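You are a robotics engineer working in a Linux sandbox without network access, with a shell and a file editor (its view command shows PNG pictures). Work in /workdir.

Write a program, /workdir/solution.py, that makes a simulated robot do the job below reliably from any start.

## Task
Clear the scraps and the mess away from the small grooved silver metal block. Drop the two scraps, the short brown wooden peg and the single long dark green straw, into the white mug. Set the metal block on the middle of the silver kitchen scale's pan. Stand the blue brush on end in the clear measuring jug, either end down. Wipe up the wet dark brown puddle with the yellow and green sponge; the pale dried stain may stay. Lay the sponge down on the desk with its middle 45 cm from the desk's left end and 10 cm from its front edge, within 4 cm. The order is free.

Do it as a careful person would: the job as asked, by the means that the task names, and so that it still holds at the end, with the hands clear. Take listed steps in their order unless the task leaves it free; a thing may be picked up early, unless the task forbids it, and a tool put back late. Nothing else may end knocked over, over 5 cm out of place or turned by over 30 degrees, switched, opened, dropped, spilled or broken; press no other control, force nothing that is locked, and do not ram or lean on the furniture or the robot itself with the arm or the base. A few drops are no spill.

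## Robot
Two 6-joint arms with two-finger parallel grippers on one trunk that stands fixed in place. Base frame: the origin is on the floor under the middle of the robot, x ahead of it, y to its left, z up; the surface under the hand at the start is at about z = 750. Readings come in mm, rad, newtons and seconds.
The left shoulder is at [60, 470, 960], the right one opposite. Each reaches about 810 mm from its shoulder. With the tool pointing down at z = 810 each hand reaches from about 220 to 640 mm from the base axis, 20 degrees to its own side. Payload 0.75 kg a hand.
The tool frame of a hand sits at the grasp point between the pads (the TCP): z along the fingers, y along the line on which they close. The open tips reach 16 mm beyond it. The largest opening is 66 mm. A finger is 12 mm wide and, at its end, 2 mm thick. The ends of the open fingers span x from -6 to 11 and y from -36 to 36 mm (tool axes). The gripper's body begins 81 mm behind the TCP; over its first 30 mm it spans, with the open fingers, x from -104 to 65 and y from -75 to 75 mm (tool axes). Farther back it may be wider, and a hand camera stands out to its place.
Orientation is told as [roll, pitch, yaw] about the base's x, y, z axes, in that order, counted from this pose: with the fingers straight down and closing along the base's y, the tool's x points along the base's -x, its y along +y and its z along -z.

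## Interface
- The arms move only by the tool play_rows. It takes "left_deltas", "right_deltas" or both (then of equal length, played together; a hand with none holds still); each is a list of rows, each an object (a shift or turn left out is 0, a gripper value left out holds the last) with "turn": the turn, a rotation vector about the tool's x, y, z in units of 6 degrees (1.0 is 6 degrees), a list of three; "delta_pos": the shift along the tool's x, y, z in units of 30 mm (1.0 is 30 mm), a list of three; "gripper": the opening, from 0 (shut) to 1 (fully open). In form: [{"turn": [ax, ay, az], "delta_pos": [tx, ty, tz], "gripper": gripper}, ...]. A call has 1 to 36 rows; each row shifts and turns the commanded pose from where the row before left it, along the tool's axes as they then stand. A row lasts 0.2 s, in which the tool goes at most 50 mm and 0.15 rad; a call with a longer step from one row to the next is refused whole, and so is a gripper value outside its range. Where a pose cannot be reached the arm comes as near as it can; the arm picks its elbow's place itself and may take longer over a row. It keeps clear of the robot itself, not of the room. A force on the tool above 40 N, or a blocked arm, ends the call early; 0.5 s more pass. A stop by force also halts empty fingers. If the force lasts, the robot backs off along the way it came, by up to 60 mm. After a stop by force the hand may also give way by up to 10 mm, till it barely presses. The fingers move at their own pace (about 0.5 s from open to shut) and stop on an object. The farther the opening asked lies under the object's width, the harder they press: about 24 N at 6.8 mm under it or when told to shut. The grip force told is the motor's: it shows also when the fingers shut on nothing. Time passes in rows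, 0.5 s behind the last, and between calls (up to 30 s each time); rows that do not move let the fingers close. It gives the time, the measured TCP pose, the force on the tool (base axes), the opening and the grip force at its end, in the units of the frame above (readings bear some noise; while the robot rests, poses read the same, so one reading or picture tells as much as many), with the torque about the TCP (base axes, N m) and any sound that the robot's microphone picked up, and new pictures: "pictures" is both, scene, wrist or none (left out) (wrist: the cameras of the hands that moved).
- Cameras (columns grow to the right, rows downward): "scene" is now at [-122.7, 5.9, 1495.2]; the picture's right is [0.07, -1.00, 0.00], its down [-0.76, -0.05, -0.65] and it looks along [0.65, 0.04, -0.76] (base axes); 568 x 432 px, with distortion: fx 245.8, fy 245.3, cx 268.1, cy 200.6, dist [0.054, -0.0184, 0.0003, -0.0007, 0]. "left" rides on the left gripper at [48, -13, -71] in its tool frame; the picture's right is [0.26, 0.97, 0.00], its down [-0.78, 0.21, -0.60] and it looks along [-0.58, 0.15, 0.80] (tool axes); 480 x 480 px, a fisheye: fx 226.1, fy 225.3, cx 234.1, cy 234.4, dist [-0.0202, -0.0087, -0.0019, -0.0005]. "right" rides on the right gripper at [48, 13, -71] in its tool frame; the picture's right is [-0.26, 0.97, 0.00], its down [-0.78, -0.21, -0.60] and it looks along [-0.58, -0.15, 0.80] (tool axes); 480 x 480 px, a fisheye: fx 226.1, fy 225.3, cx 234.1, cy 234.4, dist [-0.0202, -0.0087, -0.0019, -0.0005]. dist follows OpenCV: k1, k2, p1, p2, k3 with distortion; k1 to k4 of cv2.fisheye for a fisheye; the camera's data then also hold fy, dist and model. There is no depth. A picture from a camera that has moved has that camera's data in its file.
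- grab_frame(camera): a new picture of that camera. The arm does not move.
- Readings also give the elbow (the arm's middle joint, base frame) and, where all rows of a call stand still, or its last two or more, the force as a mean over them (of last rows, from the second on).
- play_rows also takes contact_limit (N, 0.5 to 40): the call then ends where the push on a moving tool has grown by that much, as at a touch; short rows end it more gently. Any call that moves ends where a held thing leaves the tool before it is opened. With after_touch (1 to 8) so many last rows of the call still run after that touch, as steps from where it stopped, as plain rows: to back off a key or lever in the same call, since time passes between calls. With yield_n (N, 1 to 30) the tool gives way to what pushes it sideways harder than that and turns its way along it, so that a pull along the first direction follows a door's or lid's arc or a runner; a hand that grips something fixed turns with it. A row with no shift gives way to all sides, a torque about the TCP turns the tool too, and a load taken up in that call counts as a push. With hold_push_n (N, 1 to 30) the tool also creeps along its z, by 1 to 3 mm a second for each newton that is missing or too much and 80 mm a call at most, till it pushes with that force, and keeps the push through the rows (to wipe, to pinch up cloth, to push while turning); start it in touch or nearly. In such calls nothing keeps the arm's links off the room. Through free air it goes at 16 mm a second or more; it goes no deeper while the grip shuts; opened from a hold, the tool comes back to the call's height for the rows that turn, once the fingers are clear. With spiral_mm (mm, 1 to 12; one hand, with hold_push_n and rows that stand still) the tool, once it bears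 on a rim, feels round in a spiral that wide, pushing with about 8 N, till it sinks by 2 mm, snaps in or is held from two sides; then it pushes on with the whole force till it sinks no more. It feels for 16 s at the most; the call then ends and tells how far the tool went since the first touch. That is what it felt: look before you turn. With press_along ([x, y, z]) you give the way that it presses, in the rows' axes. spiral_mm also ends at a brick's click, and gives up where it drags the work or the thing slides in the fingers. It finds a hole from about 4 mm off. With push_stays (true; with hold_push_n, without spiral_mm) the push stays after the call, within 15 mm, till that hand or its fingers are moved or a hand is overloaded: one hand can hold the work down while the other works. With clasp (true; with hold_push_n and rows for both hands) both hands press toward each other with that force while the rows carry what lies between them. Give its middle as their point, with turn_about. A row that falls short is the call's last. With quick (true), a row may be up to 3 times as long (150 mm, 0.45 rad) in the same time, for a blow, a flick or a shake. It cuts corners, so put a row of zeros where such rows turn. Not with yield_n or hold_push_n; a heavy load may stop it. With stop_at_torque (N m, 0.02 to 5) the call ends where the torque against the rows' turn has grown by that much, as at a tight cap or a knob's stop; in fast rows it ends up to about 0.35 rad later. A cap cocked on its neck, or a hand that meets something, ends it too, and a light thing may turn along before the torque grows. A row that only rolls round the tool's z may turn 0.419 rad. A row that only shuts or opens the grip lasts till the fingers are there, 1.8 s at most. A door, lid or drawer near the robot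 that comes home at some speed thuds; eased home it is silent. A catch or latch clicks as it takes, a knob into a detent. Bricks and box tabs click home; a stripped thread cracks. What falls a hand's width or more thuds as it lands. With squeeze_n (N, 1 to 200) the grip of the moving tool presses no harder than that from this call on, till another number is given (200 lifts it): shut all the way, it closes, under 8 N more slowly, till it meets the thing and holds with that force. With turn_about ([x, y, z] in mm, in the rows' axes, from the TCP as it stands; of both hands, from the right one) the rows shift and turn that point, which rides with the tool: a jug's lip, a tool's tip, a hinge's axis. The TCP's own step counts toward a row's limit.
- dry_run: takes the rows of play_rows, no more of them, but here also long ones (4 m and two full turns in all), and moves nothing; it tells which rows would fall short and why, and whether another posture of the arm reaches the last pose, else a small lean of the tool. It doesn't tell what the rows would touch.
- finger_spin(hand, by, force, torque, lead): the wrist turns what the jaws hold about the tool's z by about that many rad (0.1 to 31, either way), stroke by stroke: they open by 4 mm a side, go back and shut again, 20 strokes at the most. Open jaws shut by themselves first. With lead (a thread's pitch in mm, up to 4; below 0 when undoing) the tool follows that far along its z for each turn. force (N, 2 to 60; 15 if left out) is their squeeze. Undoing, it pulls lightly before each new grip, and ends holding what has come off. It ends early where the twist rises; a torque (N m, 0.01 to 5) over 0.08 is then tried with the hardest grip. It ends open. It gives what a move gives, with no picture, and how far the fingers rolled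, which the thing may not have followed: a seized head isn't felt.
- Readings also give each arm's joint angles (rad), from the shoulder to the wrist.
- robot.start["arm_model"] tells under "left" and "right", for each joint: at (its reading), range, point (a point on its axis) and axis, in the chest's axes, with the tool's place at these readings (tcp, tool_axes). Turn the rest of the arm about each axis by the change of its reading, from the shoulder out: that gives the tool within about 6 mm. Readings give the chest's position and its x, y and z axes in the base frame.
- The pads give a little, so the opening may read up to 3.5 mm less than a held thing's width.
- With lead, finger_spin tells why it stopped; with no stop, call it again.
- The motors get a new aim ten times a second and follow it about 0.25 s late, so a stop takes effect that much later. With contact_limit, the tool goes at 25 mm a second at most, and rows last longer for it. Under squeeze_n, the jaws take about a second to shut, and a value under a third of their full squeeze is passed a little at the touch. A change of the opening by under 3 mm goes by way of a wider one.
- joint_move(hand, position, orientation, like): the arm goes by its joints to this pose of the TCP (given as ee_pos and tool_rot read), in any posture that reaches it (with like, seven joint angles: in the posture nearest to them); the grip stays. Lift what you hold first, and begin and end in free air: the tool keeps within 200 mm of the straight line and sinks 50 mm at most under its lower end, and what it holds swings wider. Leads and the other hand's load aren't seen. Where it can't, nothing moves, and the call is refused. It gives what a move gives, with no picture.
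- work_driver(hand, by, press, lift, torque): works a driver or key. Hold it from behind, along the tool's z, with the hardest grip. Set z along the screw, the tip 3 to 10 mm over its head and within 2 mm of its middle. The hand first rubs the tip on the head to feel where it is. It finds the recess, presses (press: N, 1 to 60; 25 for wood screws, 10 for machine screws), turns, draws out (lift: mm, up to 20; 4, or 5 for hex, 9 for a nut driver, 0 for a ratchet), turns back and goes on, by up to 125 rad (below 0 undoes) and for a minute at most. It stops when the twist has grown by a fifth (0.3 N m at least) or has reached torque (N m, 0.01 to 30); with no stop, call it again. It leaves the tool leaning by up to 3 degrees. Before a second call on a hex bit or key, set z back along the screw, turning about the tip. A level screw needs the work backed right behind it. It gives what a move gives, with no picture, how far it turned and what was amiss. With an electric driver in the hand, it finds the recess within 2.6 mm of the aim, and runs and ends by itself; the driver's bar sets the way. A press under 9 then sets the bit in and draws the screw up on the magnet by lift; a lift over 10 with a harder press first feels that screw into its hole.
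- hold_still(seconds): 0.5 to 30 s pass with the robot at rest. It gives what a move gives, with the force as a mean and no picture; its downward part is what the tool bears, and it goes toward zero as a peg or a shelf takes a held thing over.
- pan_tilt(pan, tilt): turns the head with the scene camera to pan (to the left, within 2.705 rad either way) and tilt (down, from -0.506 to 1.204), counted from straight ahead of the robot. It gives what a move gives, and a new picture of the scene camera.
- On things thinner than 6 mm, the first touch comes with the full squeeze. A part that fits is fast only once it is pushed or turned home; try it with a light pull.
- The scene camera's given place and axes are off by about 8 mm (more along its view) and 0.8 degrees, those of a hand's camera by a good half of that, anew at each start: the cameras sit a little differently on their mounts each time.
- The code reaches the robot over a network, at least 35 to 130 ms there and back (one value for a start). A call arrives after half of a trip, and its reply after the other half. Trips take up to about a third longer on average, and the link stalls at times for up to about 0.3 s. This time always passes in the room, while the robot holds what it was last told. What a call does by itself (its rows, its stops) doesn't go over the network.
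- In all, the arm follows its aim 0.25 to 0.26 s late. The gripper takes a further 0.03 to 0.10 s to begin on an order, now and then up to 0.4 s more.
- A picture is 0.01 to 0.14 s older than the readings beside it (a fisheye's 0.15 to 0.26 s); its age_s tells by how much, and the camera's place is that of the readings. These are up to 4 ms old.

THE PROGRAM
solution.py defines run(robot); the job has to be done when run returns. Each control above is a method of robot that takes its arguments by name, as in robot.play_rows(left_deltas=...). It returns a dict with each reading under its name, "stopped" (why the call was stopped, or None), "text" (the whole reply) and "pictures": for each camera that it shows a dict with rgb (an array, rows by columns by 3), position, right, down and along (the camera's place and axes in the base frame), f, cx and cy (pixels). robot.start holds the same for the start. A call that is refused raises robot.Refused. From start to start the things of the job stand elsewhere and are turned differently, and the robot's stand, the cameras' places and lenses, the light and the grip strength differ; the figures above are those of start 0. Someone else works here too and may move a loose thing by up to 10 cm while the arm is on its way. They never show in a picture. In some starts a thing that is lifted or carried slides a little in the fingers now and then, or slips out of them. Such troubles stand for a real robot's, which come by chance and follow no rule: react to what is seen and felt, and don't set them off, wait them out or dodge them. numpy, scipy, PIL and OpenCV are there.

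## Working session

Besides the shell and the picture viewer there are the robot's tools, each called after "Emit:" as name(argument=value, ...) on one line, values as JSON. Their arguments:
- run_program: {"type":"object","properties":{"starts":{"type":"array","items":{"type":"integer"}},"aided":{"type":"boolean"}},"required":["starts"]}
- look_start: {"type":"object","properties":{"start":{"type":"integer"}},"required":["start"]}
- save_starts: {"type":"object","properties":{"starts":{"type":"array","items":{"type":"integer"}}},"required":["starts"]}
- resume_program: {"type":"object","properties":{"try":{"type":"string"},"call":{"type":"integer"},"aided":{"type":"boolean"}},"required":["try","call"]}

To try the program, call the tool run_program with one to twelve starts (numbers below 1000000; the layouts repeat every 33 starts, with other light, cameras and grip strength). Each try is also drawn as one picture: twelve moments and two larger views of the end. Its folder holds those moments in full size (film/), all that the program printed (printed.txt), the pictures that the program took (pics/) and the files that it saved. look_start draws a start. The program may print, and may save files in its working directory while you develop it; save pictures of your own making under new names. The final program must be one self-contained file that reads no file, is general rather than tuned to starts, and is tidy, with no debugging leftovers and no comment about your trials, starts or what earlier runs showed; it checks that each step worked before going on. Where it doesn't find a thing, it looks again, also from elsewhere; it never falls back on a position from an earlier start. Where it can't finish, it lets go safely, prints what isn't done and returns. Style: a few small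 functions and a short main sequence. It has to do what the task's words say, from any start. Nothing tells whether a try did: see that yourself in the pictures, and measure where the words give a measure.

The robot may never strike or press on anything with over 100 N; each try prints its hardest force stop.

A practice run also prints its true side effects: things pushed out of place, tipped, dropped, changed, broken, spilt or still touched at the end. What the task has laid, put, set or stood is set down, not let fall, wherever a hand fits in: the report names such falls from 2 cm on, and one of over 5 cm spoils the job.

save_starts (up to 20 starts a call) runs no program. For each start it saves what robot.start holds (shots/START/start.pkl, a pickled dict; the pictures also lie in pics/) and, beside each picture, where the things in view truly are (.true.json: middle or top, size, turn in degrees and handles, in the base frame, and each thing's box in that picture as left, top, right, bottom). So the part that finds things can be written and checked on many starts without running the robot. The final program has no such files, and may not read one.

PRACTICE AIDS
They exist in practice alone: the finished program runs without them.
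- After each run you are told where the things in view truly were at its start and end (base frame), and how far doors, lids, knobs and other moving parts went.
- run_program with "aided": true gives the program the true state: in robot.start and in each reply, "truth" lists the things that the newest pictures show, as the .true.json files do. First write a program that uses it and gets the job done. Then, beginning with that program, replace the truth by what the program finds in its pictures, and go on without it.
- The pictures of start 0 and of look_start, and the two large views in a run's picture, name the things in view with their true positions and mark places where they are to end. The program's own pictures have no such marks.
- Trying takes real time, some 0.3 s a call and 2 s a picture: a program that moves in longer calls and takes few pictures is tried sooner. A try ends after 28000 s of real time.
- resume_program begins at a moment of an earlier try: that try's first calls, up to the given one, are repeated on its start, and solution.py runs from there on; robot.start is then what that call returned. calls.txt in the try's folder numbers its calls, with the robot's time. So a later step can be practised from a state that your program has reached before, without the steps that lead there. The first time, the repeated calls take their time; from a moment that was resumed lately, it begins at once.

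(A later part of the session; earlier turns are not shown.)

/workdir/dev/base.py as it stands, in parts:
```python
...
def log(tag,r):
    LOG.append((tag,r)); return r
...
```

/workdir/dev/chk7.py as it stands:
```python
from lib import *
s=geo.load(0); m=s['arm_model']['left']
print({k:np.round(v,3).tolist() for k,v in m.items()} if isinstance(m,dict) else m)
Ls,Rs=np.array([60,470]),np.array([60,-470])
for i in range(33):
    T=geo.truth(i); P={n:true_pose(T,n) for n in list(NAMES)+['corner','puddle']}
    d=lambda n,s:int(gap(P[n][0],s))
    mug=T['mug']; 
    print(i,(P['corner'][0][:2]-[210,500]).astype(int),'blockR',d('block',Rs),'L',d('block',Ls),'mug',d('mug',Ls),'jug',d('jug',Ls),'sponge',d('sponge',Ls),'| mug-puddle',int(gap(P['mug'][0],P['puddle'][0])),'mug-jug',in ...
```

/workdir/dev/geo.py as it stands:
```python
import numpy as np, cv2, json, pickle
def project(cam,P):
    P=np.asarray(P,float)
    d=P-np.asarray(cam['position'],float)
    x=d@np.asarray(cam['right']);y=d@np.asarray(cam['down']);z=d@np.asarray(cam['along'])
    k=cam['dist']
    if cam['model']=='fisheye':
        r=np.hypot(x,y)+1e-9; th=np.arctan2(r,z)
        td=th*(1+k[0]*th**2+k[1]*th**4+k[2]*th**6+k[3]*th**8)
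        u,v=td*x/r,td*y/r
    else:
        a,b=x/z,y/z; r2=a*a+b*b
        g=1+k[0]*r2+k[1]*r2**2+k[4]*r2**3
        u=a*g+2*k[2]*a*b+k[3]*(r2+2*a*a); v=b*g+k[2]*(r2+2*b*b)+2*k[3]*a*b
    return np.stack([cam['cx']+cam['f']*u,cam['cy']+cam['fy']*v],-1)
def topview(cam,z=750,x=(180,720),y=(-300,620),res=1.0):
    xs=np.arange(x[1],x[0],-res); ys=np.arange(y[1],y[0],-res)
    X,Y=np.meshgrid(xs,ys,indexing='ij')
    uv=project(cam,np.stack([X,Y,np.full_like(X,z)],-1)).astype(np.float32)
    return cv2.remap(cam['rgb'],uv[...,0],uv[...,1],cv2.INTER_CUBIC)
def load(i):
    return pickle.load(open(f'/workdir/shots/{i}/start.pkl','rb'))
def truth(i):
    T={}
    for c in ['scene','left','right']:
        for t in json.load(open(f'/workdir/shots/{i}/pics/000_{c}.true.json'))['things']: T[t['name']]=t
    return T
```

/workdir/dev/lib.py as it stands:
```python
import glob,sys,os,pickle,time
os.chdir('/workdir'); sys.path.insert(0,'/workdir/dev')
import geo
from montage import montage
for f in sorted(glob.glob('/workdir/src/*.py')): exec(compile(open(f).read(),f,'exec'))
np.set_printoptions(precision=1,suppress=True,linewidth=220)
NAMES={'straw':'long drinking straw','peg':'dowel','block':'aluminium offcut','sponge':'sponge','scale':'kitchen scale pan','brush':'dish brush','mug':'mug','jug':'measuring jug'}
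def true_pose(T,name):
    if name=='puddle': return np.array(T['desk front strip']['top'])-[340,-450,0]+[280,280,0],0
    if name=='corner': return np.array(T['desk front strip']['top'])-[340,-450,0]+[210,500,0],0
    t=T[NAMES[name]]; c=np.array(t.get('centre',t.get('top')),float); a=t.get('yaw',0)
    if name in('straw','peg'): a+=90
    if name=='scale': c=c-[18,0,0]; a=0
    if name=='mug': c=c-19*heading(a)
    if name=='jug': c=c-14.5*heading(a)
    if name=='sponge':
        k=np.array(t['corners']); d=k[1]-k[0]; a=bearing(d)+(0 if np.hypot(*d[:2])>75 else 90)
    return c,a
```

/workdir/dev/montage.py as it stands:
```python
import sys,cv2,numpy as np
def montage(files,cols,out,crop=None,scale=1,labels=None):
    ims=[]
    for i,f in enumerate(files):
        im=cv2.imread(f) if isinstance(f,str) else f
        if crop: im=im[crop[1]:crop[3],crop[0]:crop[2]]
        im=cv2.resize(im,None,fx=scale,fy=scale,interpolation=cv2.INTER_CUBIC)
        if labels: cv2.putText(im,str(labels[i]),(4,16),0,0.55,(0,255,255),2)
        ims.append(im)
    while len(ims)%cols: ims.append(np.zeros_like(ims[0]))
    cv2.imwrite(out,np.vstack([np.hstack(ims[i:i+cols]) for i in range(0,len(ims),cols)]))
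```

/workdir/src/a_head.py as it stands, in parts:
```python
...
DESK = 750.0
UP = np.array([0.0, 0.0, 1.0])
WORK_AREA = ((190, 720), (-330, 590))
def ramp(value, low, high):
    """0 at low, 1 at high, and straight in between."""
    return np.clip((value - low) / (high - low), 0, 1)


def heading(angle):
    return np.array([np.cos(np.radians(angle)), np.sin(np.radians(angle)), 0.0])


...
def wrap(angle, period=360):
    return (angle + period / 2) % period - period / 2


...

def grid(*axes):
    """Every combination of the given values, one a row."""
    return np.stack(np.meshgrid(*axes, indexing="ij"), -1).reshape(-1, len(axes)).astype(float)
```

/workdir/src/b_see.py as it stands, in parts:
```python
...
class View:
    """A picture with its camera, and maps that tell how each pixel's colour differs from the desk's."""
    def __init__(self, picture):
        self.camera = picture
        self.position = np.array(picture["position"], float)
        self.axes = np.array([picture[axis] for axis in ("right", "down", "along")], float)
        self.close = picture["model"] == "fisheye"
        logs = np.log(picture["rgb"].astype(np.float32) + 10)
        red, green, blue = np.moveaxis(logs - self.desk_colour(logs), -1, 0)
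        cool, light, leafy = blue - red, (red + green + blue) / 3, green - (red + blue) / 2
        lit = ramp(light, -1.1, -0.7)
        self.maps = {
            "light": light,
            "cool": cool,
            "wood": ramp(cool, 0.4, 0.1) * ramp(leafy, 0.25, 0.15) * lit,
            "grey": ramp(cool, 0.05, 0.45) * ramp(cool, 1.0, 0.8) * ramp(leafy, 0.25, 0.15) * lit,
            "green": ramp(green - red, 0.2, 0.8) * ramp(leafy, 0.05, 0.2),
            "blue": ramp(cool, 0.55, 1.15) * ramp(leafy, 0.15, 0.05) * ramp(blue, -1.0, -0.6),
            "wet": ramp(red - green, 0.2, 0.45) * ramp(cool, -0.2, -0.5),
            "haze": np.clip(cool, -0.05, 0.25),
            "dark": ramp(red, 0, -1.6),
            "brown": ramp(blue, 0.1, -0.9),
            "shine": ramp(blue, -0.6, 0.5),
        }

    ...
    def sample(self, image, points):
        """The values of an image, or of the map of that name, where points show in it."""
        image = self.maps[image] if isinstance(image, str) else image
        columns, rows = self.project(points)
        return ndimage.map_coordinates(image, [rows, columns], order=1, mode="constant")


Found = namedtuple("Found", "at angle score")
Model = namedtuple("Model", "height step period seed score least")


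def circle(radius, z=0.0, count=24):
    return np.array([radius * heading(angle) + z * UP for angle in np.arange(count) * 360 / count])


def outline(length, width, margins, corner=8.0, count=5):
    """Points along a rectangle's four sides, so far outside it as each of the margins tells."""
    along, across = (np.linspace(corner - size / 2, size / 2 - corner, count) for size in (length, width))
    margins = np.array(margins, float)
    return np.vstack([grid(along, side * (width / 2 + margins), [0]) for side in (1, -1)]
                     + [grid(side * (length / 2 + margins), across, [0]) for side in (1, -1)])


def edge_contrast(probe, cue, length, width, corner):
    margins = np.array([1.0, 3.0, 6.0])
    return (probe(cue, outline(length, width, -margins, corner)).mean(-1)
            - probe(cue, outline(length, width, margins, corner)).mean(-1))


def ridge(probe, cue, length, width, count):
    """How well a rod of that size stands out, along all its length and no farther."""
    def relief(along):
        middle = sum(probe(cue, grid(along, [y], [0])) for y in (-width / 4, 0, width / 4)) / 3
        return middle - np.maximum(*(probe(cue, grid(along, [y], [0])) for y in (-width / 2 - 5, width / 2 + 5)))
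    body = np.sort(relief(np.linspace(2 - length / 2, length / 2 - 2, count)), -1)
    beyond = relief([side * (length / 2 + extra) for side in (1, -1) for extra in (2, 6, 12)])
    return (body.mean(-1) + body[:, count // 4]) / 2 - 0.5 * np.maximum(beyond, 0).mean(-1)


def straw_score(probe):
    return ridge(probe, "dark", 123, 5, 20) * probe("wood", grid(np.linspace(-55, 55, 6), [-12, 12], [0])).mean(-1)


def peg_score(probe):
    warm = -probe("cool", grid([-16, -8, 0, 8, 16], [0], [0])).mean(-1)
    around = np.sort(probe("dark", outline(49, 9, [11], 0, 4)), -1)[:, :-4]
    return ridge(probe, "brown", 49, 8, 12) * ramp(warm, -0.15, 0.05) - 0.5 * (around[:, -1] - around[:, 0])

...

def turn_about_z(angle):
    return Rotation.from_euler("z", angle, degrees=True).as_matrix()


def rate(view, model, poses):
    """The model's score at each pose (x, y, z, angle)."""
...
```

```bash
cd /workdir/dev; sed -i 's/^print({k.*$/print(m)/' chk7.py; python chk7.py
```

```text
{'at': [0.66078, -0.07348, 0.0, 1.58406, 0.00192, 1.64201, 0.65869], 'range': [[-3.05433, 3.05433], [-1.81514, 1.22173], [0.0, 0.0], [0.03491, 3.10669], [-3.05433, 3.05433], [-1.8326, 2.19911], [-3.05433, 3.05433]], 'point': [[60.0, 470.0, -48.0], [60.0, 470.0, 0.0], [60.0, 470.0, 0.0], [89.5, 447.1, 303.6], [247.1, 324.5, 315.6], [326.0, 263.3, 321.6], [324.9, 263.8, 216.8]], 'axis': [[0.0, 0.0, -1.0], [0.6137, 0.7896, 0.0], [0.0, 0.0, 0.0], [0.6137, 0.7896, 0.0], [-0.7881, 0.6126, -0.0601], [0.6138, 0.7895, -0.0018], [0.0099, -0.0054, 0.9999]], 'slides': [False, False, False, False, False, False, False], 'tcp': [324.1, 264.4, 121.9], 'tool_axes': [[-1.0, 0.0014, 0.0091], [0.0014, 1.0, 0.0053], [-0.0091, 0.0054, -0.9999]]}
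0 [0 0] blockR 629 L 491 mug 431 jug 593 sponge 335 | mug-puddle 158 mug-jug 181 block-jug 164 block-mug 193 block-peg 57 peg-jug 178 mugyaw -177 jugyaw -107
1 [50  0] blockR 603 L 504 mug 469 jug 610 sponge 511 | mug-puddle 146 mug-jug 163 block-jug 196 block-mug 222 block-peg 70 peg-jug 148 mugyaw 95 jugyaw -15
2 [0 0] blockR 646 L 453 mug 443 jug 661 sponge 296 | mug-puddle 161 mug-jug 220 block-jug 257 block-mug 151 block-peg 91 peg-jug 237 mugyaw 84 jugyaw -79
3 [ 50 -50] blockR 626 L 564 mug 483 jug 684 sponge 395 | mug-puddle 152 mug-jug 211 block-jug 195 block-mug 204 block-peg 64 peg-jug 225 mugyaw -85 jugyaw -177
4 [50  0] blockR 655 L 518 mug 435 jug 665 sponge 317 | mug-puddle 132 mug-jug 261 block-jug 189 block-mug 220 block-peg 61 peg-jug 190 mugyaw -3 jugyaw -165
5 [ 0 50] blockR 663 L 539 mug 406 jug 643 sponge 376 | mug-puddle 147 mug-jug 240 block-jug 174 block-mug 199 block-peg 68 peg-jug 241 mugyaw -2 jugyaw 62
6 [0 0] blockR 678 L 511 mug 471 jug 630 sponge 237 | mug-puddle 262 mug-jug 295 block-jug 142 block-mug 292 block-peg 97 peg-jug 206 mugyaw -63 jugyaw 32
7 [ 0 50] blockR 700 L 444 mug 408 jug 659 sponge 412 | mug-puddle 160 mug-jug 279 block-jug 234 block-mug 175 block-peg 81 peg-jug 234 mugyaw 90 jugyaw 104
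8 [0 0] blockR 625 L 496 mug 445 jug 569 sponge 440 | mug-puddle 167 mug-jug 149 block-jug 136 block-mug 186 block-peg 52 peg-jug 155 mugyaw -177 jugyaw -106
9 [0 0] blockR 618 L 575 mug 404 jug 632 sponge 240 | mug-puddle 129 mug-jug 232 block-jug 164 block-mug 239 block-peg 64 peg-jug 224 mugyaw 1 jugyaw 175
10 [50  0] blockR 662 L 509 mug 460 jug 626 sponge 359 | mug-puddle 132 mug-jug 185 block-jug 136 block-mug 144 block-peg 70 peg-jug 130 mugyaw 13 jugyaw 6
11 [0 0] blockR 642 L 432 mug 391 jug 619 sponge 460 | mug-puddle 121 mug-jug 243 block-jug 230 block-mug 181 block-peg 107 peg-jug 184 mugyaw -92 jugyaw 149
12 [  0 -50] blockR 607 L 519 mug 492 jug 627 sponge 282 | mug-puddle 253 mug-jug 238 block-jug 168 block-mug 292 block-peg 78 peg-jug 195 mugyaw -164 jugyaw 177
13 [  0 -50] blockR 621 L 536 mug 436 jug 671 sponge 373 | mug-puddle 150 mug-jug 242 block-jug 187 block-mug 189 block-peg 83 peg-jug 233 mugyaw -88 jugyaw 93
14 [ 0 50] blockR 692 L 434 mug 405 jug 668 sponge 259 | mug-puddle 145 mug-jug 265 block-jug 260 block-mug 122 block-peg 80 peg-jug 248 mugyaw 36 jugyaw 108
15 [50  0] blockR 668 L 535 mug 465 jug 628 sponge 336 | mug-puddle 166 mug-jug 214 block-jug 139 block-mug 227 block-peg 62 peg-jug 175 mugyaw 171 jugyaw -77
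16 [ 0 50] blockR 694 L 484 mug 360 jug 575 sponge 366 | mug-puddle 122 mug-jug 251 block-jug 122 block-mug 219 block-peg 71 peg-jug 176 mugyaw -5 jugyaw 75
17 [0 0] blockR 638 L 435 mug 425 jug 609 sponge 325 | mug-puddle 152 mug-jug 194 block-jug 237 block-mug 187 block-peg 103 peg-jug 204 mugyaw 101 jugyaw -139
18 [0 0] blockR 659 L 477 mug 440 jug 666 sponge 246 | mug-puddle 164 mug-jug 233 block-jug 229 block-mug 156 block-peg 85 peg-jug 242 mugyaw -132 jugyaw -177
19 [ 0 50] blockR 695 L 418 mug 379 jug 573 sponge 359 | mug-puddle 126 mug-jug 216 block-jug 178 block-mug 159 block-peg 90 peg-jug 165 mugyaw 10 jugyaw 176
20 [0 0] blockR 639 L 471 mug 449 jug 609 sponge 247 | mug-puddle 219 mug-jug 253 block-jug 187 block-mug 280 block-peg 75 peg-jug 187 mugyaw 92 jugyaw 143
21 [ 0 50] blockR 640 L 420 mug 408 jug 591 sponge 372 | mug-puddle 160 mug-jug 217 block-jug 242 block-mug 240 block-peg 81 peg-jug 184 mugyaw 90 jugyaw 167
22 [ 0 50] blockR 700 L 437 mug 412 jug 554 sponge 395 | mug-puddle 169 mug-jug 193 block-jug 145 block-mug 192 block-peg 84 peg-jug 167 mugyaw -101 jugyaw -3
23 [50 50] blockR 695 L 449 mug 455 jug 648 sponge 298 | mug-puddle 160 mug-jug 220 block-jug 242 block-mug 204 block-peg 84 peg-jug 212 mugyaw 90 jugyaw 70
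24 [0 0] blockR 659 L 470 mug 418 jug 615 sponge 276 | mug-puddle 194 mug-jug 265 block-jug 186 block-mug 254 block-peg 89 peg-jug 203 mugyaw 93 jugyaw -167
25 [0 0] blockR 599 L 465 mug 420 jug 577 sponge 299 | mug-puddle 171 mug-jug 213 block-jug 203 block-mug 273 block-peg 76 peg-jug 164 mugyaw 168 jugyaw -17
26 [ 0 50] blockR 618 L 444 mug 466 jug 608 sponge 418 | mug-puddle 205 mug-jug 144 block-jug 290 block-mug 190 block-peg 64 peg-jug 240 mugyaw -180 jugyaw -11
27 [  0 -50] blockR 500 L 559 mug 415 jug 643 sponge 451 | mug-puddle 165 mug-jug 273 block-jug 238 block-mug 346 block-peg 59 peg-jug 179 mugyaw -72 jugyaw 10
28 [0 0] blockR 600 L 483 mug 405 jug 545 sponge 426 | mug-puddle 125 mug-jug 155 block-jug 155 block-mug 201 block-peg 55 peg-jug 143 mugyaw 4 jugyaw -98
29 [0 0] blockR 607 L 457 mug 418 jug 598 sponge 266 | mug-puddle 199 mug-jug 277 block-jug 211 block-mug 314 block-peg 82 peg-jug 167 mugyaw -14 jugyaw 170
30 [ 0 50] blockR 668 L 403 mug 378 jug 631 sponge 219 | mug-puddle 123 mug-jug 253 block-jug 315 block-mug 179 block-peg 95 peg-jug 278 mugyaw 9 jugyaw 175
31 [ 0 50] blockR 629 L 431 mug 407 jug 648 sponge 415 | mug-puddle 149 mug-jug 249 block-jug 292 block-mug 208 block-peg 73 peg-jug 231 mugyaw 63 jugyaw -92
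32 [0 0] blockR 621 L 440 mug 395 jug 586 sponge 230 | mug-puddle 131 mug-jug 217 block-jug 208 block-mug 215 block-peg 98 peg-jug 162 mugyaw -92 jugyaw -2
```

```bash
cd /workdir/dev; cat > chk8.py <<'E'
from lib import *
import matplotlib
E
python chk8.py; cat > chk8.py <<'E'
from lib import *
def show(v,c,names,size=70,res=0.7):
    xs=np.arange(c[0]+size,c[0]-size,-res); ys=np.arange(c[1]+size,c[1]-size,-res)
    P=np.stack(np.meshgrid(xs,ys,[c[2]],indexing='ij'),-1)[:,:,0]
    rgb=np.stack([v.sample(v.camera['rgb'][...,i].astype(np.float32),P) for i in (2,1,0)],-1).astype(np.uint8)
    return [rgb]+[cv2.cvtColor((np.clip(v.sample(n,P),0,1)*255).astype(np.uint8),cv2.COLOR_GRAY2BGR) for n in names]
ims=[]
cu=['wood','dark','brown','green','wet','grey','shine']
for i in (0,3,9):
    v=View(geo.load(i)['pictures']['scene']); c=true_pose(geo.truth(i),'peg')[0]+[-20,110,0]
    ims+=show(v,c,cu,170,1.7)
for d,k in (('004_start0',19),('004_start2',23),('004_start7',42)):
    L=pickle.load(open(f'runs/{d}/log.pkl','rb')); T={t['name']:t for t in L[0][1]['truth']}
    v=View(list(L[k][1]['pictures'].values())[0]); c=true_pose(T,'peg')[0]+[-20,110,0]
    ims+=show(v,c,cu,170,1.7)
ims=[cv2.resize(i,(200,200)) for i in ims]
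montage(ims,8,'view/m.png',labels=(['rgb']+cu)*6)
E
python chk8.py
```

```text
Traceback (most recent call last):
  File "/workdir/dev/chk8.py", line 2, in <module>
    import matplotlib
ModuleNotFoundError: No module named 'matplotlib'
```

View /workdir/view/m.png

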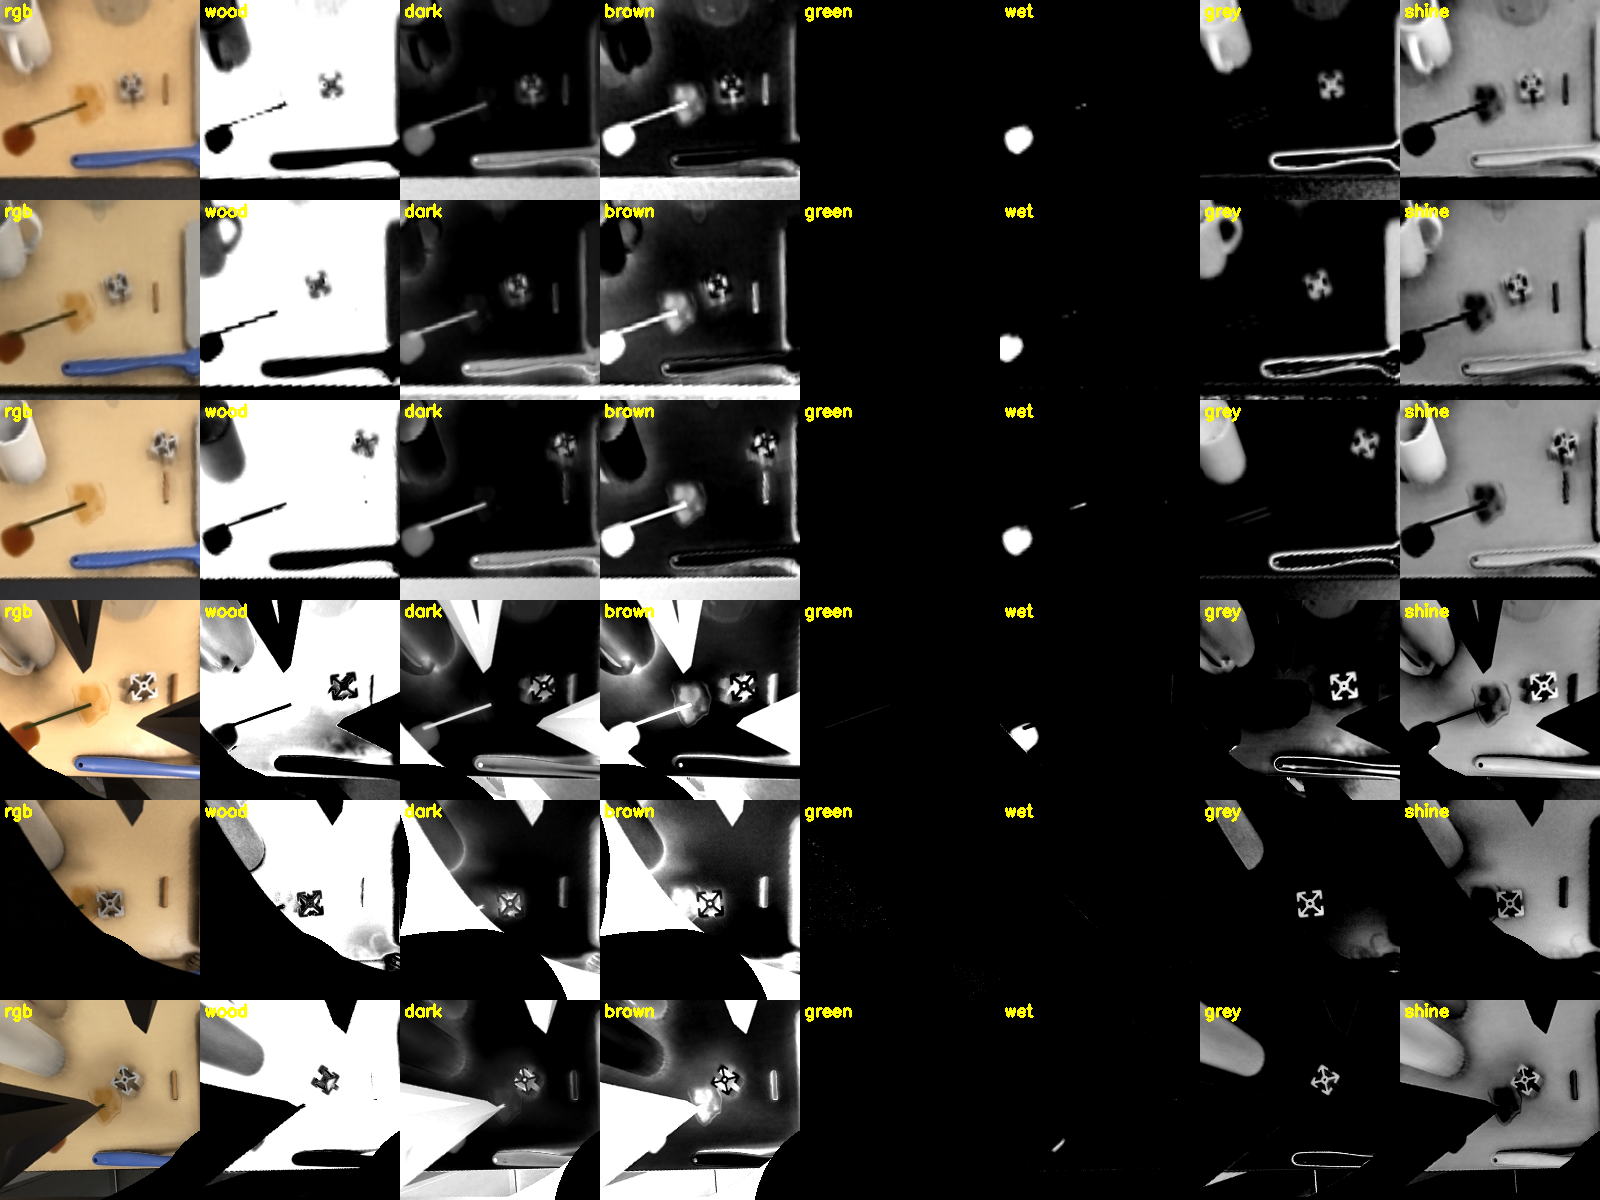

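```bash
cd /workdir; python - <<'E'
import re
s=open('src/b_see.py').read()
head=s[:s.index('Found = namedtuple')]
head=head.replace('''        lit = ramp(light, -1.1, -0.7)
''','''        glare = (picture["rgb"][..., 0] > 245) & (picture["rgb"][..., 2] < 225)
        cool[glare] = np.minimum(cool[glare], 0)
        lit = ramp(light, -1.1, -0.7)
''')
body='''Found = namedtuple("Found", "at angle score")
Model = namedtuple("Model", "height step turn period hint score least")


def circle(radius, z=0.0, count=24):
    return np.array([radius * heading(angle) + z * UP for angle in np.arange(count) * 360 / count])


def outline(length, width, margins, corner=8.0, count=5):
    """Points along a rectangle's four sides, so far outside it as each of the margins tells."""
    along, across = (np.linspace(corner - size / 2, size / 2 - corner, count) for size in (length, width))
    margins = np.array(margins, float)
    return np.vstack([grid(along, side * (width / 2 + margins), [0]) for side in (1, -1)]
                     + [grid(side * (length / 2 + margins), across, [0]) for side in (1, -1)])


def blob(cue, radius):
    """A quick hint for where a thing may be: much of the cue in a disc."""
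    return lambda probe: probe(cue, np.vstack([circle(radius, count=8), circle(radius / 2, count=5)])).mean(-1)


def speck(cue, radius):
    """A quick hint for where a thin thing may be: more of the cue than in most of a ring around."""
    return lambda probe: probe(cue, circle(1, count=3)).mean(-1) - np.sort(probe(cue, circle(radius, count=12)), -1)[:, 8]


def edge_contrast(probe, cue, length, width, corner):
    margins = np.array([1.0, 3.0, 6.0])
    return (probe(cue, outline(length, width, -margins, corner)).mean(-1)
            - probe(cue, outline(length, width, margins, corner)).mean(-1))


def ridge(probe, cue, length, width, count):
    """How well a rod of that size stands out, along all its length and no farther."""
    def relief(along):
        middle = sum(probe(cue, grid(along, [y], [0])) for y in (-width / 3, 0, width / 3)) / 3
        return middle - np.maximum(*(probe(cue, grid(along, [y], [0])) for y in (-width / 2 - 5, width / 2 + 5)))
    body = np.sort(relief(np.linspace(2 - length / 2, length / 2 - 2, count)), -1)
    beyond = [np.maximum(relief(side * (length / 2 + np.array([2, 5, 10, 16]))), 0).mean(-1) for side in (1, -1)]
    return (body.mean(-1) + body[:, count // 4]) / 2 - 0.8 * np.maximum(*beyond)


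def straw_score(probe):
    return ridge(probe, "dark", 123, 5, 20) * ramp(probe("dark", grid(np.linspace(-55, 55, 6), [-12, 12], [0])).mean(-1), 0.6, 0.3)


def peg_score(probe):
    warm = -probe("cool", grid([-16, -8, 0, 8, 16], [0], [0])).mean(-1)
    around = np.sort(probe("dark", outline(49, 9, [11], 0, 4)), -1)[:, :-4]
    return ridge(probe, "brown", 49, 8, 12) * ramp(warm, -0.15, 0.05) - 0.5 * (around[:, -1] - around[:, 0])


def block_score(probe):
    """The cut face: a bright cross with arrow heads, dark grooves between its arms, and desk around it."""
    def fourfold(points):
        return np.vstack([np.array(points, float) @ turn_about_z(angle).T for angle in (0, 90, 180, 270)])
    metal = fourfold([(6, 6, 0), (10, 10, 0), (14, 14, 0), (17, 17, 0), (17.3, 11, 0), (11, 17.3, 0), (3.5, 3.5, 0)])
    grooves = fourfold([(10, 0, 0), (12, 4, 0), (12, -4, 0), (15, 0, 0)])
    pattern = probe("shine", metal).mean(-1) - probe("shine", grooves).mean(-1)
    grey = probe("grey", metal).mean(-1) - probe("grey", outline(38, 38, [12], -4, 4)).mean(-1)
    return np.minimum(pattern + 0.1, 2 * grey) + 0.3 * (pattern + grey)


def sponge_score(probe):
    return edge_contrast(probe, "green", 90, 60, 9)


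def scale_score(probe):
    return edge_contrast(probe, "grey", 220, 170, 18) * ramp(blob("grey", 70)(probe), 0, 0.5)


def brush_score(probe):
    """The origin is the middle of the brush; its head lies toward +x, and higher than the handle's end."""
    def on_brush(points):
        return np.c_[points[:, :2], np.interp(points[:, 0], [-125, -65, 20, 100], [-10, -7, 2, 11])]
    inside = grid([-120, -110, -80, -50, -20, 10, 40, 70], [-4, 4])
    beside = np.vstack([grid([-110, -80, -50, -20, 10, 40, 65], [-17, 17]), grid([-131, -138], [0])])
    head, halo = circle(15, count=10) + [102, 0, 0], circle(28, count=10)[np.arange(-3, 4)] + [102, 0, 0]
    handle, bulb = (probe("blue", on_brush(a)).mean(-1) - probe("blue", on_brush(b)).mean(-1)
                    for a, b in ((inside, beside), (head, halo)))
    return (2 * handle + bulb) / 3


def mug_score(probe):
    """The rim: a white ring that is brighter than the inner wall, on a white body."""
    white = probe("grey", np.vstack([circle(36, count=12), circle(24, -45, 8), circle(24, -85, 8)])).mean(-1)
    inward = np.clip(probe("light", circle(37)) - probe("light", circle(30)), -0.2, 0.25).mean(-1)
    outward = np.clip(probe("shine", circle(37)) - probe("shine", circle(43)), -0.3, 0.3).mean(-1)
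    return (inward + outward) * white ** 2


def jug_score(probe):
    """The outline of the clear cone, inside which the desk looks a little grey."""
    def contrast(inner, outer):
        return (probe("haze", inner, facing=True) - probe("haze", outer, facing=True)).mean(-1)

    def flank(side, margins):
        return np.array([(0, side * (47 + 0.09 * z + margin), z) for z in np.linspace(5, 110, 8) for margin in margins])

    def foot(margins):
        return np.array([(47 + margin) * heading(angle) for angle in np.linspace(120, 240, 7) for margin in margins])
    parts = np.array([contrast(flank(side, [-3, -7]), flank(side, [3, 7])) for side in (1, -1)]
                     + [contrast(foot([-4, -9]), foot([4, 9]))])
    return (parts.mean(0) + parts.min(0)) / 2


def jug_hint(probe):
    return np.minimum(blob("haze", 35)(probe), 0.1) * blob("wood", 35)(probe)


def puddle_score(probe):
    return probe("wet", np.vstack([circle(8, count=6), circle(16, count=12), circle(22, count=12)])).mean(-1)


MODELS = {
    "straw": Model(3, 3, 4, 180, speck("dark", 11), straw_score, 0.1),
    "peg": Model(5, 3, 10, 180, speck("brown", 13), peg_score, 0.06),
    "block": Model(20, 2.5, 10, 90, blob("grey", 14), block_score, 0.15),
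    "sponge": Model(32, 5, 12, 180, blob("green", 25), sponge_score, 0.15),
    "scale": Model(18, 6, 6, 180, blob("grey", 75), scale_score, 0.2),
    "brush": Model(25, 5, 4, 360, blob("blue", 6), brush_score, 0.35),
    "mug": Model(94, 3, 0, 0, blob("grey", 36), mug_score, 0.06),
    "jug": Model(0, 4, 0, 0, jug_hint, jug_score, 0.03),
    "puddle": Model(1, 3, 0, 0, blob("wet", 16), puddle_score, 0.3),
}


def rate(view, score, poses):
    """A score at each pose (x, y, z, angle); it probes the view's maps at points of the thing's own frame."""
    def probe(cue, points, facing=False):
        away = poses[:, :2] - view.position[:2]
        angle = (np.arctan2(away[:, 1], away[:, 0]) if facing else np.radians(poses[:, 3]))[:, None]
        x, y, z = np.asarray(points, float).T
        turned = np.broadcast_arrays(x * np.cos(angle) - y * np.sin(angle), x * np.sin(angle) + y * np.cos(angle), z)
        return view.sample(cue, poses[:, None, :3] + np.stack(turned, -1))
    return score(probe)


def refine(view, model, pose, depth):
    """Climbs to the best pose near the given one; depth is the first step along the line of sight."""
    steps = np.arange(-2, 3)
    for shrink in (1, 0.6, 0.35, 0.2, 0.1):
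        sight = (pose[:3] - view.position) / (pose[2] - view.position[2])
        shifts = steps * model.step / 2
        moves = shrink * grid(shifts, shifts, [0], np.unique(steps * model.turn / 3), np.unique(steps * depth))
        poses = pose + moves[:, :4] + np.outer(moves[:, 4], [*sight, 0])
        scores = rate(view, model.score, poses)
        pose = poses[scores.argmax()]
    return Found(pose[:3], pose[3], scores.max())


def find(view, name, near=None, radius=130, depth=0, height=None):
    """Where the thing shows best, in the work area or around near; None if it shows nowhere."""
    model = MODELS[name]
    area = WORK_AREA if near is None else [(near[i] - radius, near[i] + radius) for i in (0, 1)]
    places = grid(*(np.arange(*span, model.step) for span in area), [DESK + model.height if height is None else height], [0])
    angles = np.arange(0, model.period, model.turn) if model.period else [0]
    count = max(400, 30000 // len(angles) if name == "block" else 12000 // len(angles))
    places = places[np.argsort(-rate(view, model.hint, places))[:count]]
    poses = np.vstack([places + [0, 0, 0, angle] for angle in angles])
    scores = rate(view, model.score, poses)
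    best = []
    for _ in range(3):
        pose = poses[scores.argmax()]
        best.append(refine(view, model, pose, depth))
        scores[np.hypot(*(poses[:, :2] - pose[:2]).T) < 20] = -1
    return max(best, key=lambda candidate: candidate.score)


'''
open('src/b_see.py','w').write(head+body)
a=open('src/a_head.py').read()
a=a.replace('''def grid(*axes):''','''def turn_about_z(angle):
    return Rotation.from_euler("z", angle, degrees=True).as_matrix()


def grid(*axes):''')
open('src/a_head.py','w').write(a)
E
cd dev; time python t_scene.py 33
```

```text
straw   mean [ 1.8 -0.7 -0.2] sd [1.2 2.9 0.7] max [ 5.7 11.   2. ] raw max [21.1 25.9] score 0.23/0.34/0.59 t 0.6 BAD [] 0
peg     mean [-0.5  1.1  3.1] sd [0.7 0.7 1.9] max [1.7 1.8 6.2] raw max [18.  16.6] score 0.42/0.48/0.49 t 0.5 BAD [(0, -49, 201, 0.53), (1, -50, 194, 0.58), (2, -47, 194, 0.52), (5, -43, 187, 0.46), (6, -44, 185, 0.43), (7, -39, 176, 0.51), (8, 245, -43, 0.54), (9, -45, 188, 0.6), (10, 162, -31, 0.47), (12, 237, 6, 0.52), (13, 244, -9, 0.53), (14, -48, 189, 0.54)] 29/workdir/dev/t_scene.py:19: RuntimeWarning: Mean of empty slice.
  print(f'{n:7s} mean',G[:,:3].mean(0),'sd',G[:,:3].std(0),'max',abs(G[:,:3]).max(0),'raw max',abs(G[:,5:]).max(0),'score %.2f/%.2f/%.2f'%(G[:,3].min(),np.median(G[:,3]),G[:,3].max()),'t %.1f'%G[:,4].mean(),'BAD',[(i,int(E[i,0]),int(E[i,1]),round(float(E[i,3]),2)) for i in np.where(bad)[0].tolist() if E[i,0]==E[i,0]][:12],bad.sum())
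numpy/_core/_methods.py:136: RuntimeWarning: invalid value encountered in divide
  ret = um.true_divide(
numpy/_core/_methods.py:222: RuntimeWarning: Degrees of freedom <= 0 for slice
  ret = _var(a, axis=axis, dtype=dtype, out=out, ddof=ddof,
numpy/_core/_methods.py:180: RuntimeWarning: invalid value encountered in divide
  arrmean = um.true_divide(arrmean, div, out=arrmean,
numpy/_core/_methods.py:211: RuntimeWarning: invalid value encountered in divide
  ret = um.true_divide(
Traceback (most recent call last):
  File "/workdir/dev/t_scene.py", line 19, in <module>
    print(f'{n:7s} mean',G[:,:3].mean(0),'sd',G[:,:3].std(0),'max',abs(G[:,:3]).max(0),'raw max',abs(G[:,5:]).max(0),'score %.2f/%.2f/%.2f'%(G[:,3].min(),np.median(G[:,3]),G[:,3].max()),'t %.1f'%G[:,4].mean(),'BAD',[(i,int(E[i,0]),int(E[i,1]),round(float(E[i,3]),2)) for i in np.where(bad)[0].tolist() if E[i,0]==E[i,0]][:12],bad.sum())
                                                                   ~~~~~~~~~~~~~~~~^^^
ValueError: zero-size array to reduction operation maximum which has no identity

real	0m56.159s
user	1m39.722s
sys	0m5.692s
```

```bash
cd /workdir/dev; cat > chk8.py <<'E'
from lib import *
np.set_printoptions(precision=2)
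def rel(v,f):
    logs=np.log(v.camera['rgb'].astype(np.float32)+10)
    R=turn_about_z(f.angle); out=[]
    for c in range(3):
        g=lambda ys:v.sample(logs[...,c],grid(np.linspace(-18,18,8),ys,[0])@R.T+f.at).mean()
        out.append(g([-2,0,2])-g([-11,11]))
    return np.array(out)
for i in (0,1,8,10,12,13,20,25):
    v=View(geo.load(i)['pictures']['scene']); T=geo.truth(i)
    p=find(v,'peg',true_pose(T,'peg')[0],30); s=find(v,'straw'); j=find(v,'peg',[590,30],110)
    print(i,'peg',rel(v,p),round(p.score,2),'straw',rel(v,s),'other',j.at[:2].round(),rel(v,j),round(j.score,2))
for d,k in (('004_start0',19),('004_start0',23),('004_start0',42),('004_start2',23),('004_start7',42),('004_start5',21),('004_start11',36)):
    L=pickle.load(open(f'runs/{d}/log.pkl','rb')); T={t['name']:t for t in L[0][1]['truth']}
    v=View(list(L[k][1]['pictures'].values())[0]); p=find(v,'peg',true_pose(T,'peg')[0],30)
    print(d,k,rel(v,p),p.score,p.at-true_pose(T,'peg')[0])
v=View(geo.load(12)['pictures']['scene']); 
ims=[cv2.resize(geo.load(i)['pictures']['scene']['rgb'][140:290,180:380,::-1],None,fx=3.5,fy=3.5,interpolation=cv2.INTER_CUBIC) for i in (8,12)]
montage(ims,2,'view/m.png')
E
python chk8.py
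```

```text
0 peg [-0.26 -0.34 -0.47] 0.37 straw [-0.59 -0.66 -0.91] other [538.  13.] [-0.09 -0.08 -0.08] 0.03
1 peg [-0.26 -0.35 -0.5 ] 0.41 straw [-0.78 -0.84 -1.18] other [508. -31.] [-0.3  -0.37 -0.49] 0.21
8 peg [-0.27 -0.35 -0.49] 0.34 straw [-0.66 -0.71 -1.03] other [623. -34.] [-1.33 -1.45 -1.68] 0.54
10 peg [-0.26 -0.34 -0.51] 0.38 straw [-0.58 -0.61 -0.86] other [571.  -7.] [-1.37 -1.47 -1.82] 0.47
12 peg [-0.23 -0.31 -0.45] 0.33 straw [-0.5  -0.57 -0.78] other [610. -14.] [-1.13 -1.38 -1.65] 0.52
13 peg [-0.27 -0.38 -0.56] 0.44 straw [-1.   -1.23 -1.74] other [604. -26.] [-1.62 -2.01 -2.16] 0.57
20 peg [-0.27 -0.37 -0.53] 0.42 straw [-0.81 -0.89 -1.47] other [605.  -6.] [-1.4  -1.56 -1.78] 0.6
25 peg [-0.26 -0.36 -0.54] 0.43 straw [-1.22 -1.38 -1.96] other [473. -14.] [-0.19 -0.27 -0.41] 0.09
004_start0 19 [-0.74 -0.9  -1.09] 0.4746258 [  3.   -10.35   1.  ]
004_start0 23 [-0.65 -0.81 -1.02] 0.6364919 [ -3.15 -10.2    1.  ]
004_start0 42 [-0.24 -0.35 -0.5 ] 0.37575665 [7.12 6.52 1.  ]
004_start2 23 [-0.59 -0.74 -0.96] 0.6446783 [-6.3   3.75  1.  ]
004_start7 42 [-0.28 -0.4  -0.56] 0.45519885 [  4.95 -14.48   1.  ]
004_start5 21 [-0.45 -0.58 -0.76] 0.5595612 [-6.67 -7.42  1.  ]
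004_start11 36 [-0.16 -0.26 -0.4 ] 0.3670327 [ -1.43 -10.88   1.  ]
```

View /workdir/view/m.png

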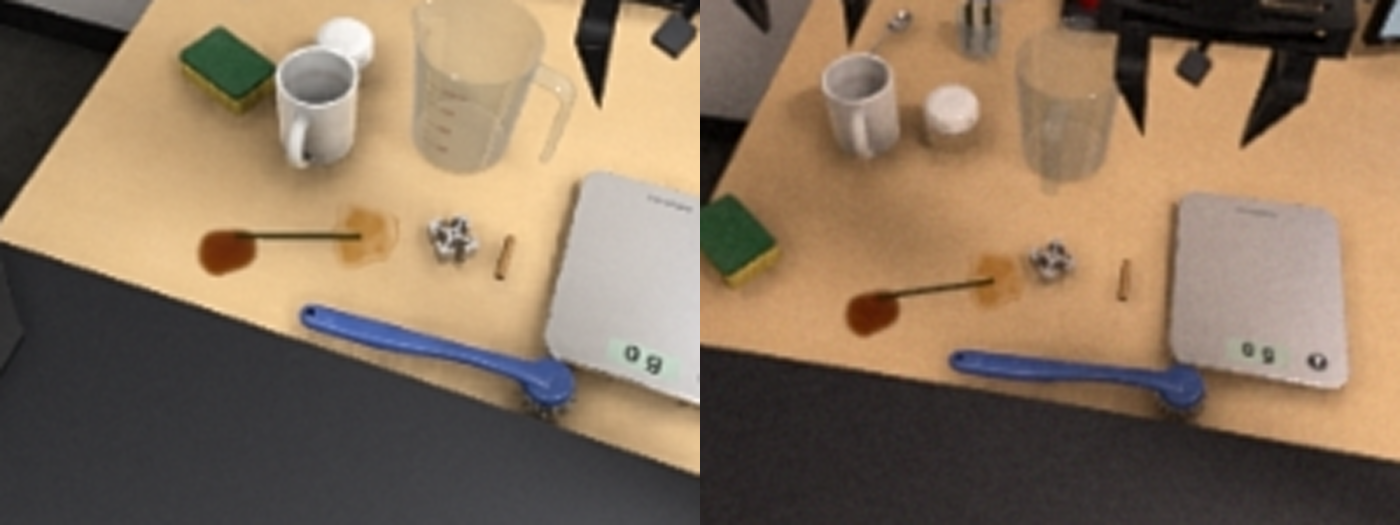

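```bash
cd /workdir; python - <<'E'
s=open('src/b_see.py').read()
s=s.replace('"brown": ramp(blue, 0.1, -0.9),','"brown": 0.2 - light,')
s=s.replace('''    around = np.sort(probe("dark", outline(49, 9, [11], 0, 4)), -1)[:, :-4]
    return ridge(probe, "brown", 49, 8, 12) * ramp(warm, -0.15, 0.05) - 0.5 * (around[:, -1] - around[:, 0])
''','''    desk = probe("wood", outline(49, 9, [10], 0, 4)).mean(-1)
    black = probe("dark", grid([-16, -8, 0, 8, 16], [-2, 0, 2], [0])).mean(-1)
    return ridge(probe, "brown", 49, 8, 12) * ramp(warm, -0.1, 0.1) * ramp(desk, 0.6, 0.85) * ramp(black, 0.7, 0.45)
''')
s=s.replace('''def speck(cue, radius):
    """A quick hint for where a thin thing may be: more of the cue than in most of a ring around."""
    return lambda probe: probe(cue, circle(1, count=3)).mean(-1) - np.sort(probe(cue, circle(radius, count=12)), -1)[:, 8]
''','''def speck(cue, inner, outer):
    """A quick hint for where a small thing may be: more of the cue in a disc than in most of a ring around."""
    return lambda probe: blob(cue, inner)(probe) - np.sort(probe(cue, circle(outer, count=12)), -1)[:, 8]
''')
s=s.replace('speck("dark", 11)','speck("dark", 1, 11)').replace('speck("brown", 13)','speck("brown", 2, 13)').replace('blob("grey", 14)','speck("grey", 14, 38)')
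s=s.replace('''    count = max(400, 30000 // len(angles) if name == "block" else 12000 // len(angles))
    places = places[np.argsort(-rate(view, model.hint, places))[:count]]
''','''    places = places[np.argsort(-rate(view, model.hint, places))[:30000 // len(angles)]]
''')
open('src/b_see.py','w').write(s)
E
cd dev; cat > t_wrist.py <<'E'
from lib import *
from multiprocessing import Pool
names=sys.argv[1:]
def one(d):
    L=pickle.load(open(f'runs/{d}/log.pkl','rb')); T={t['name']:t for t in L[0][1]['truth']}; out=[]
    for k,(t,r) in enumerate(L):
        if 'cmd' not in r or not r.get('pictures'): continue
        v=View(list(r['pictures'].values())[0])
        for n in names:
            c,a=true_pose(T,n)
            if gap(c,r['cmd'][1])>110: continue
            f=find(v,n,c); out.append((n,d[9:],k,np.r_[(f.at-c)[:2],wrap(f.angle-a,MODELS[n].period or 1e-9),f.score]))
    return out
with Pool(2) as p: R=sum(p.map(one,[f'004_start{i}' for i in (0,2,5,7,11,12)]),[])
for n in names:
    E=np.array([r[3] for r in R if r[0]==n]); I=[r[1:3] for r in R if r[0]==n]; bad=(np.hypot(E[:,0],E[:,1])>32)|(abs(E[:,2])>10); G=E[~bad]
    print(n,len(E),'sd',G[:,:3].std(0),'score %.2f/%.2f/%.2f'%(G[:,3].min(),np.median(G[:,3]),G[:,3].max()),'BAD',[(I[i],E[i,:3].astype(int).tolist(),round(float(E[i,3]),2)) for i in np.where(bad)[0]])
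E
time python t_scene.py 33; time python t_wrist.py straw peg block puddle
```

```text
straw   mean [ 1.8 -0.7 -0.2] sd [1.2 2.9 0.7] max [ 5.7 11.   2. ] raw max [21.1 25.9] score 0.23/0.34/0.59 t 0.9 BAD [] 0
straw 66 sd [ 4.6 10.4  1.3] score 0.47/0.69/0.78 BAD []
peg 48 sd [4.5 9.1 3.4] score 0.18/0.33/0.69 BAD [(('0', 40), [-25, 134, -59], 0.32), (('2', 38), [-25, 120, -52], 0.21), (('7', 36), [16, -6, 11], 0.23), (('7', 38), [-39, 119, -59], 0.58), (('7', 40), [119, -44, -3], 0.23), (('11', 38), [-29, 130, -63], 0.35), (('11', 40), [-37, 131, -64], 0.35), (('12', 40), [121, -34, -4], 0.24)]
block 75 sd [ 4.7 10.1  1.3] score 0.95/1.41/1.62 BAD [(('5', 38), [31, -57, 21], 0.33)]
puddle 36 sd [ 3.8 10.7  0. ] score 0.84/0.88/0.93 BAD []/workdir/dev/t_scene.py:19: RuntimeWarning: Mean of empty slice.
  print(f'{n:7s} mean',G[:,:3].mean(0),'sd',G[:,:3].std(0),'max',abs(G[:,:3]).max(0),'raw max',abs(G[:,5:]).max(0),'score %.2f/%.2f/%.2f'%(G[:,3].min(),np.median(G[:,3]),G[:,3].max()),'t %.1f'%G[:,4].mean(),'BAD',[(i,int(E[i,0]),int(E[i,1]),round(float(E[i,3]),2)) for i in np.where(bad)[0].tolist() if E[i,0]==E[i,0]][:12],bad.sum())
numpy/_core/_methods.py:136: RuntimeWarning: invalid value encountered in divide
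  ret = um.true_divide(
numpy/_core/_methods.py:222: RuntimeWarning: Degrees of freedom <= 0 for slice
  ret = _var(a, axis=axis, dtype=dtype, out=out, ddof=ddof,
numpy/_core/_methods.py:180: RuntimeWarning: invalid value encountered in divide
  arrmean = um.true_divide(arrmean, div, out=arrmean,
numpy/_core/_methods.py:211: RuntimeWarning: invalid value encountered in divide
  ret = um.true_divide(
Traceback (most recent call last):
  File "/workdir/dev/t_scene.py", line 19, in <module>
    print(f'{n:7s} mean',G[:,:3].mean(0),'sd',G[:,:3].std(0),'max',abs(G[:,:3]).max(0),'raw max',abs(G[:,5:]).max(0),'score %.2f/%.2f/%.2f'%(G[:,3].min(),np.median(G[:,3]),G[:,3].max()),'t %.1f'%G[:,4].mean(),'BAD',[(i,int(E[i,0]),int(E[i,1]),round(float(E[i,3]),2)) for i in np.where(bad)[0].tolist() if E[i,0]==E[i,0]][:12],bad.sum())
                                                                   ~~~~~~~~~~~~~~~~^^^
ValueError: zero-size array to reduction operation maximum which has no identity

real	1m32.501s
user	2m30.420s
sys	0m18.246s

real	1m1.508s
user	1m47.473s
sys	0m5.155s
```

```bash
cd /workdir/dev; sed -i 's/G=E\[~bad\]$/G=E[~bad] if (~bad).any() else E/' t_scene.py; cat > chk8.py <<'E'
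from lib import *
np.set_printoptions(precision=2)
for i in (0,1,8,10,12,13,20,25):
    v=View(geo.load(i)['pictures']['scene']); T=geo.truth(i); c=true_pose(T,'peg')[0]
    p=find(v,'peg',c,30); j=find(v,'peg')
    pp=lambda f:[rate(v,fn,np.array([[*f.at,f.angle]]))[0].round(2) for fn in (lambda p:ridge(p,'brown',49,8,12),lambda p:-p("cool", grid([-16, -8, 0, 8, 16], [0], [0])).mean(-1),lambda p:p("wood", outline(49, 9, [10], 0, 4)).mean(-1),lambda p:p("dark", grid([-16, -8, 0, 8, 16], [-2, 0, 2], [0])).mean(-1),MODELS['peg'].hint)]
    print(i,'peg',round(p.score,2),np.array(pp(p)),'other',(j.at-c)[:2].round(),round(j.score,2),np.array(pp(j)))
E
python chk8.py
```

```text
0 peg 0.28 [0.28 0.23 1.   0.16 0.29] other [-34. 153.] 0.52 [0.52 0.81 1.   0.33 0.68]
1 peg 0.31 [0.31 0.25 1.   0.16 0.31] other [-41. 166.] 0.71 [0.71 0.47 0.94 0.45 0.76]
8 peg 0.25 [0.25 0.26 1.   0.19 0.25] other [-36. 195.] 0.51 [0.51 0.35 0.86 0.41 0.71]
10 peg 0.27 [0.27 0.26 1.   0.14 0.3 ] other [-41. 154.] 0.46 [0.46 0.62 0.94 0.45 0.51]
12 peg 0.24 [0.24 0.21 1.   0.14 0.22] other [-26. 171.] 0.42 [0.42 0.51 0.99 0.34 0.43]
13 peg 0.33 [0.33 0.28 1.   0.15 0.29] other [-53. 216.] 0.68 [0.74 0.78 0.85 0.47 1.18]
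20 peg 0.32 [0.32 0.29 1.   0.16 0.28] other [-54. 204.] 0.64 [0.68 0.57 0.85 0.47 0.78]
25 peg 0.33 [0.33 0.34 1.   0.16 0.33] other [-37. 154.] 0.69 [0.69 0.79 0.9  0.45 1.  ]
```

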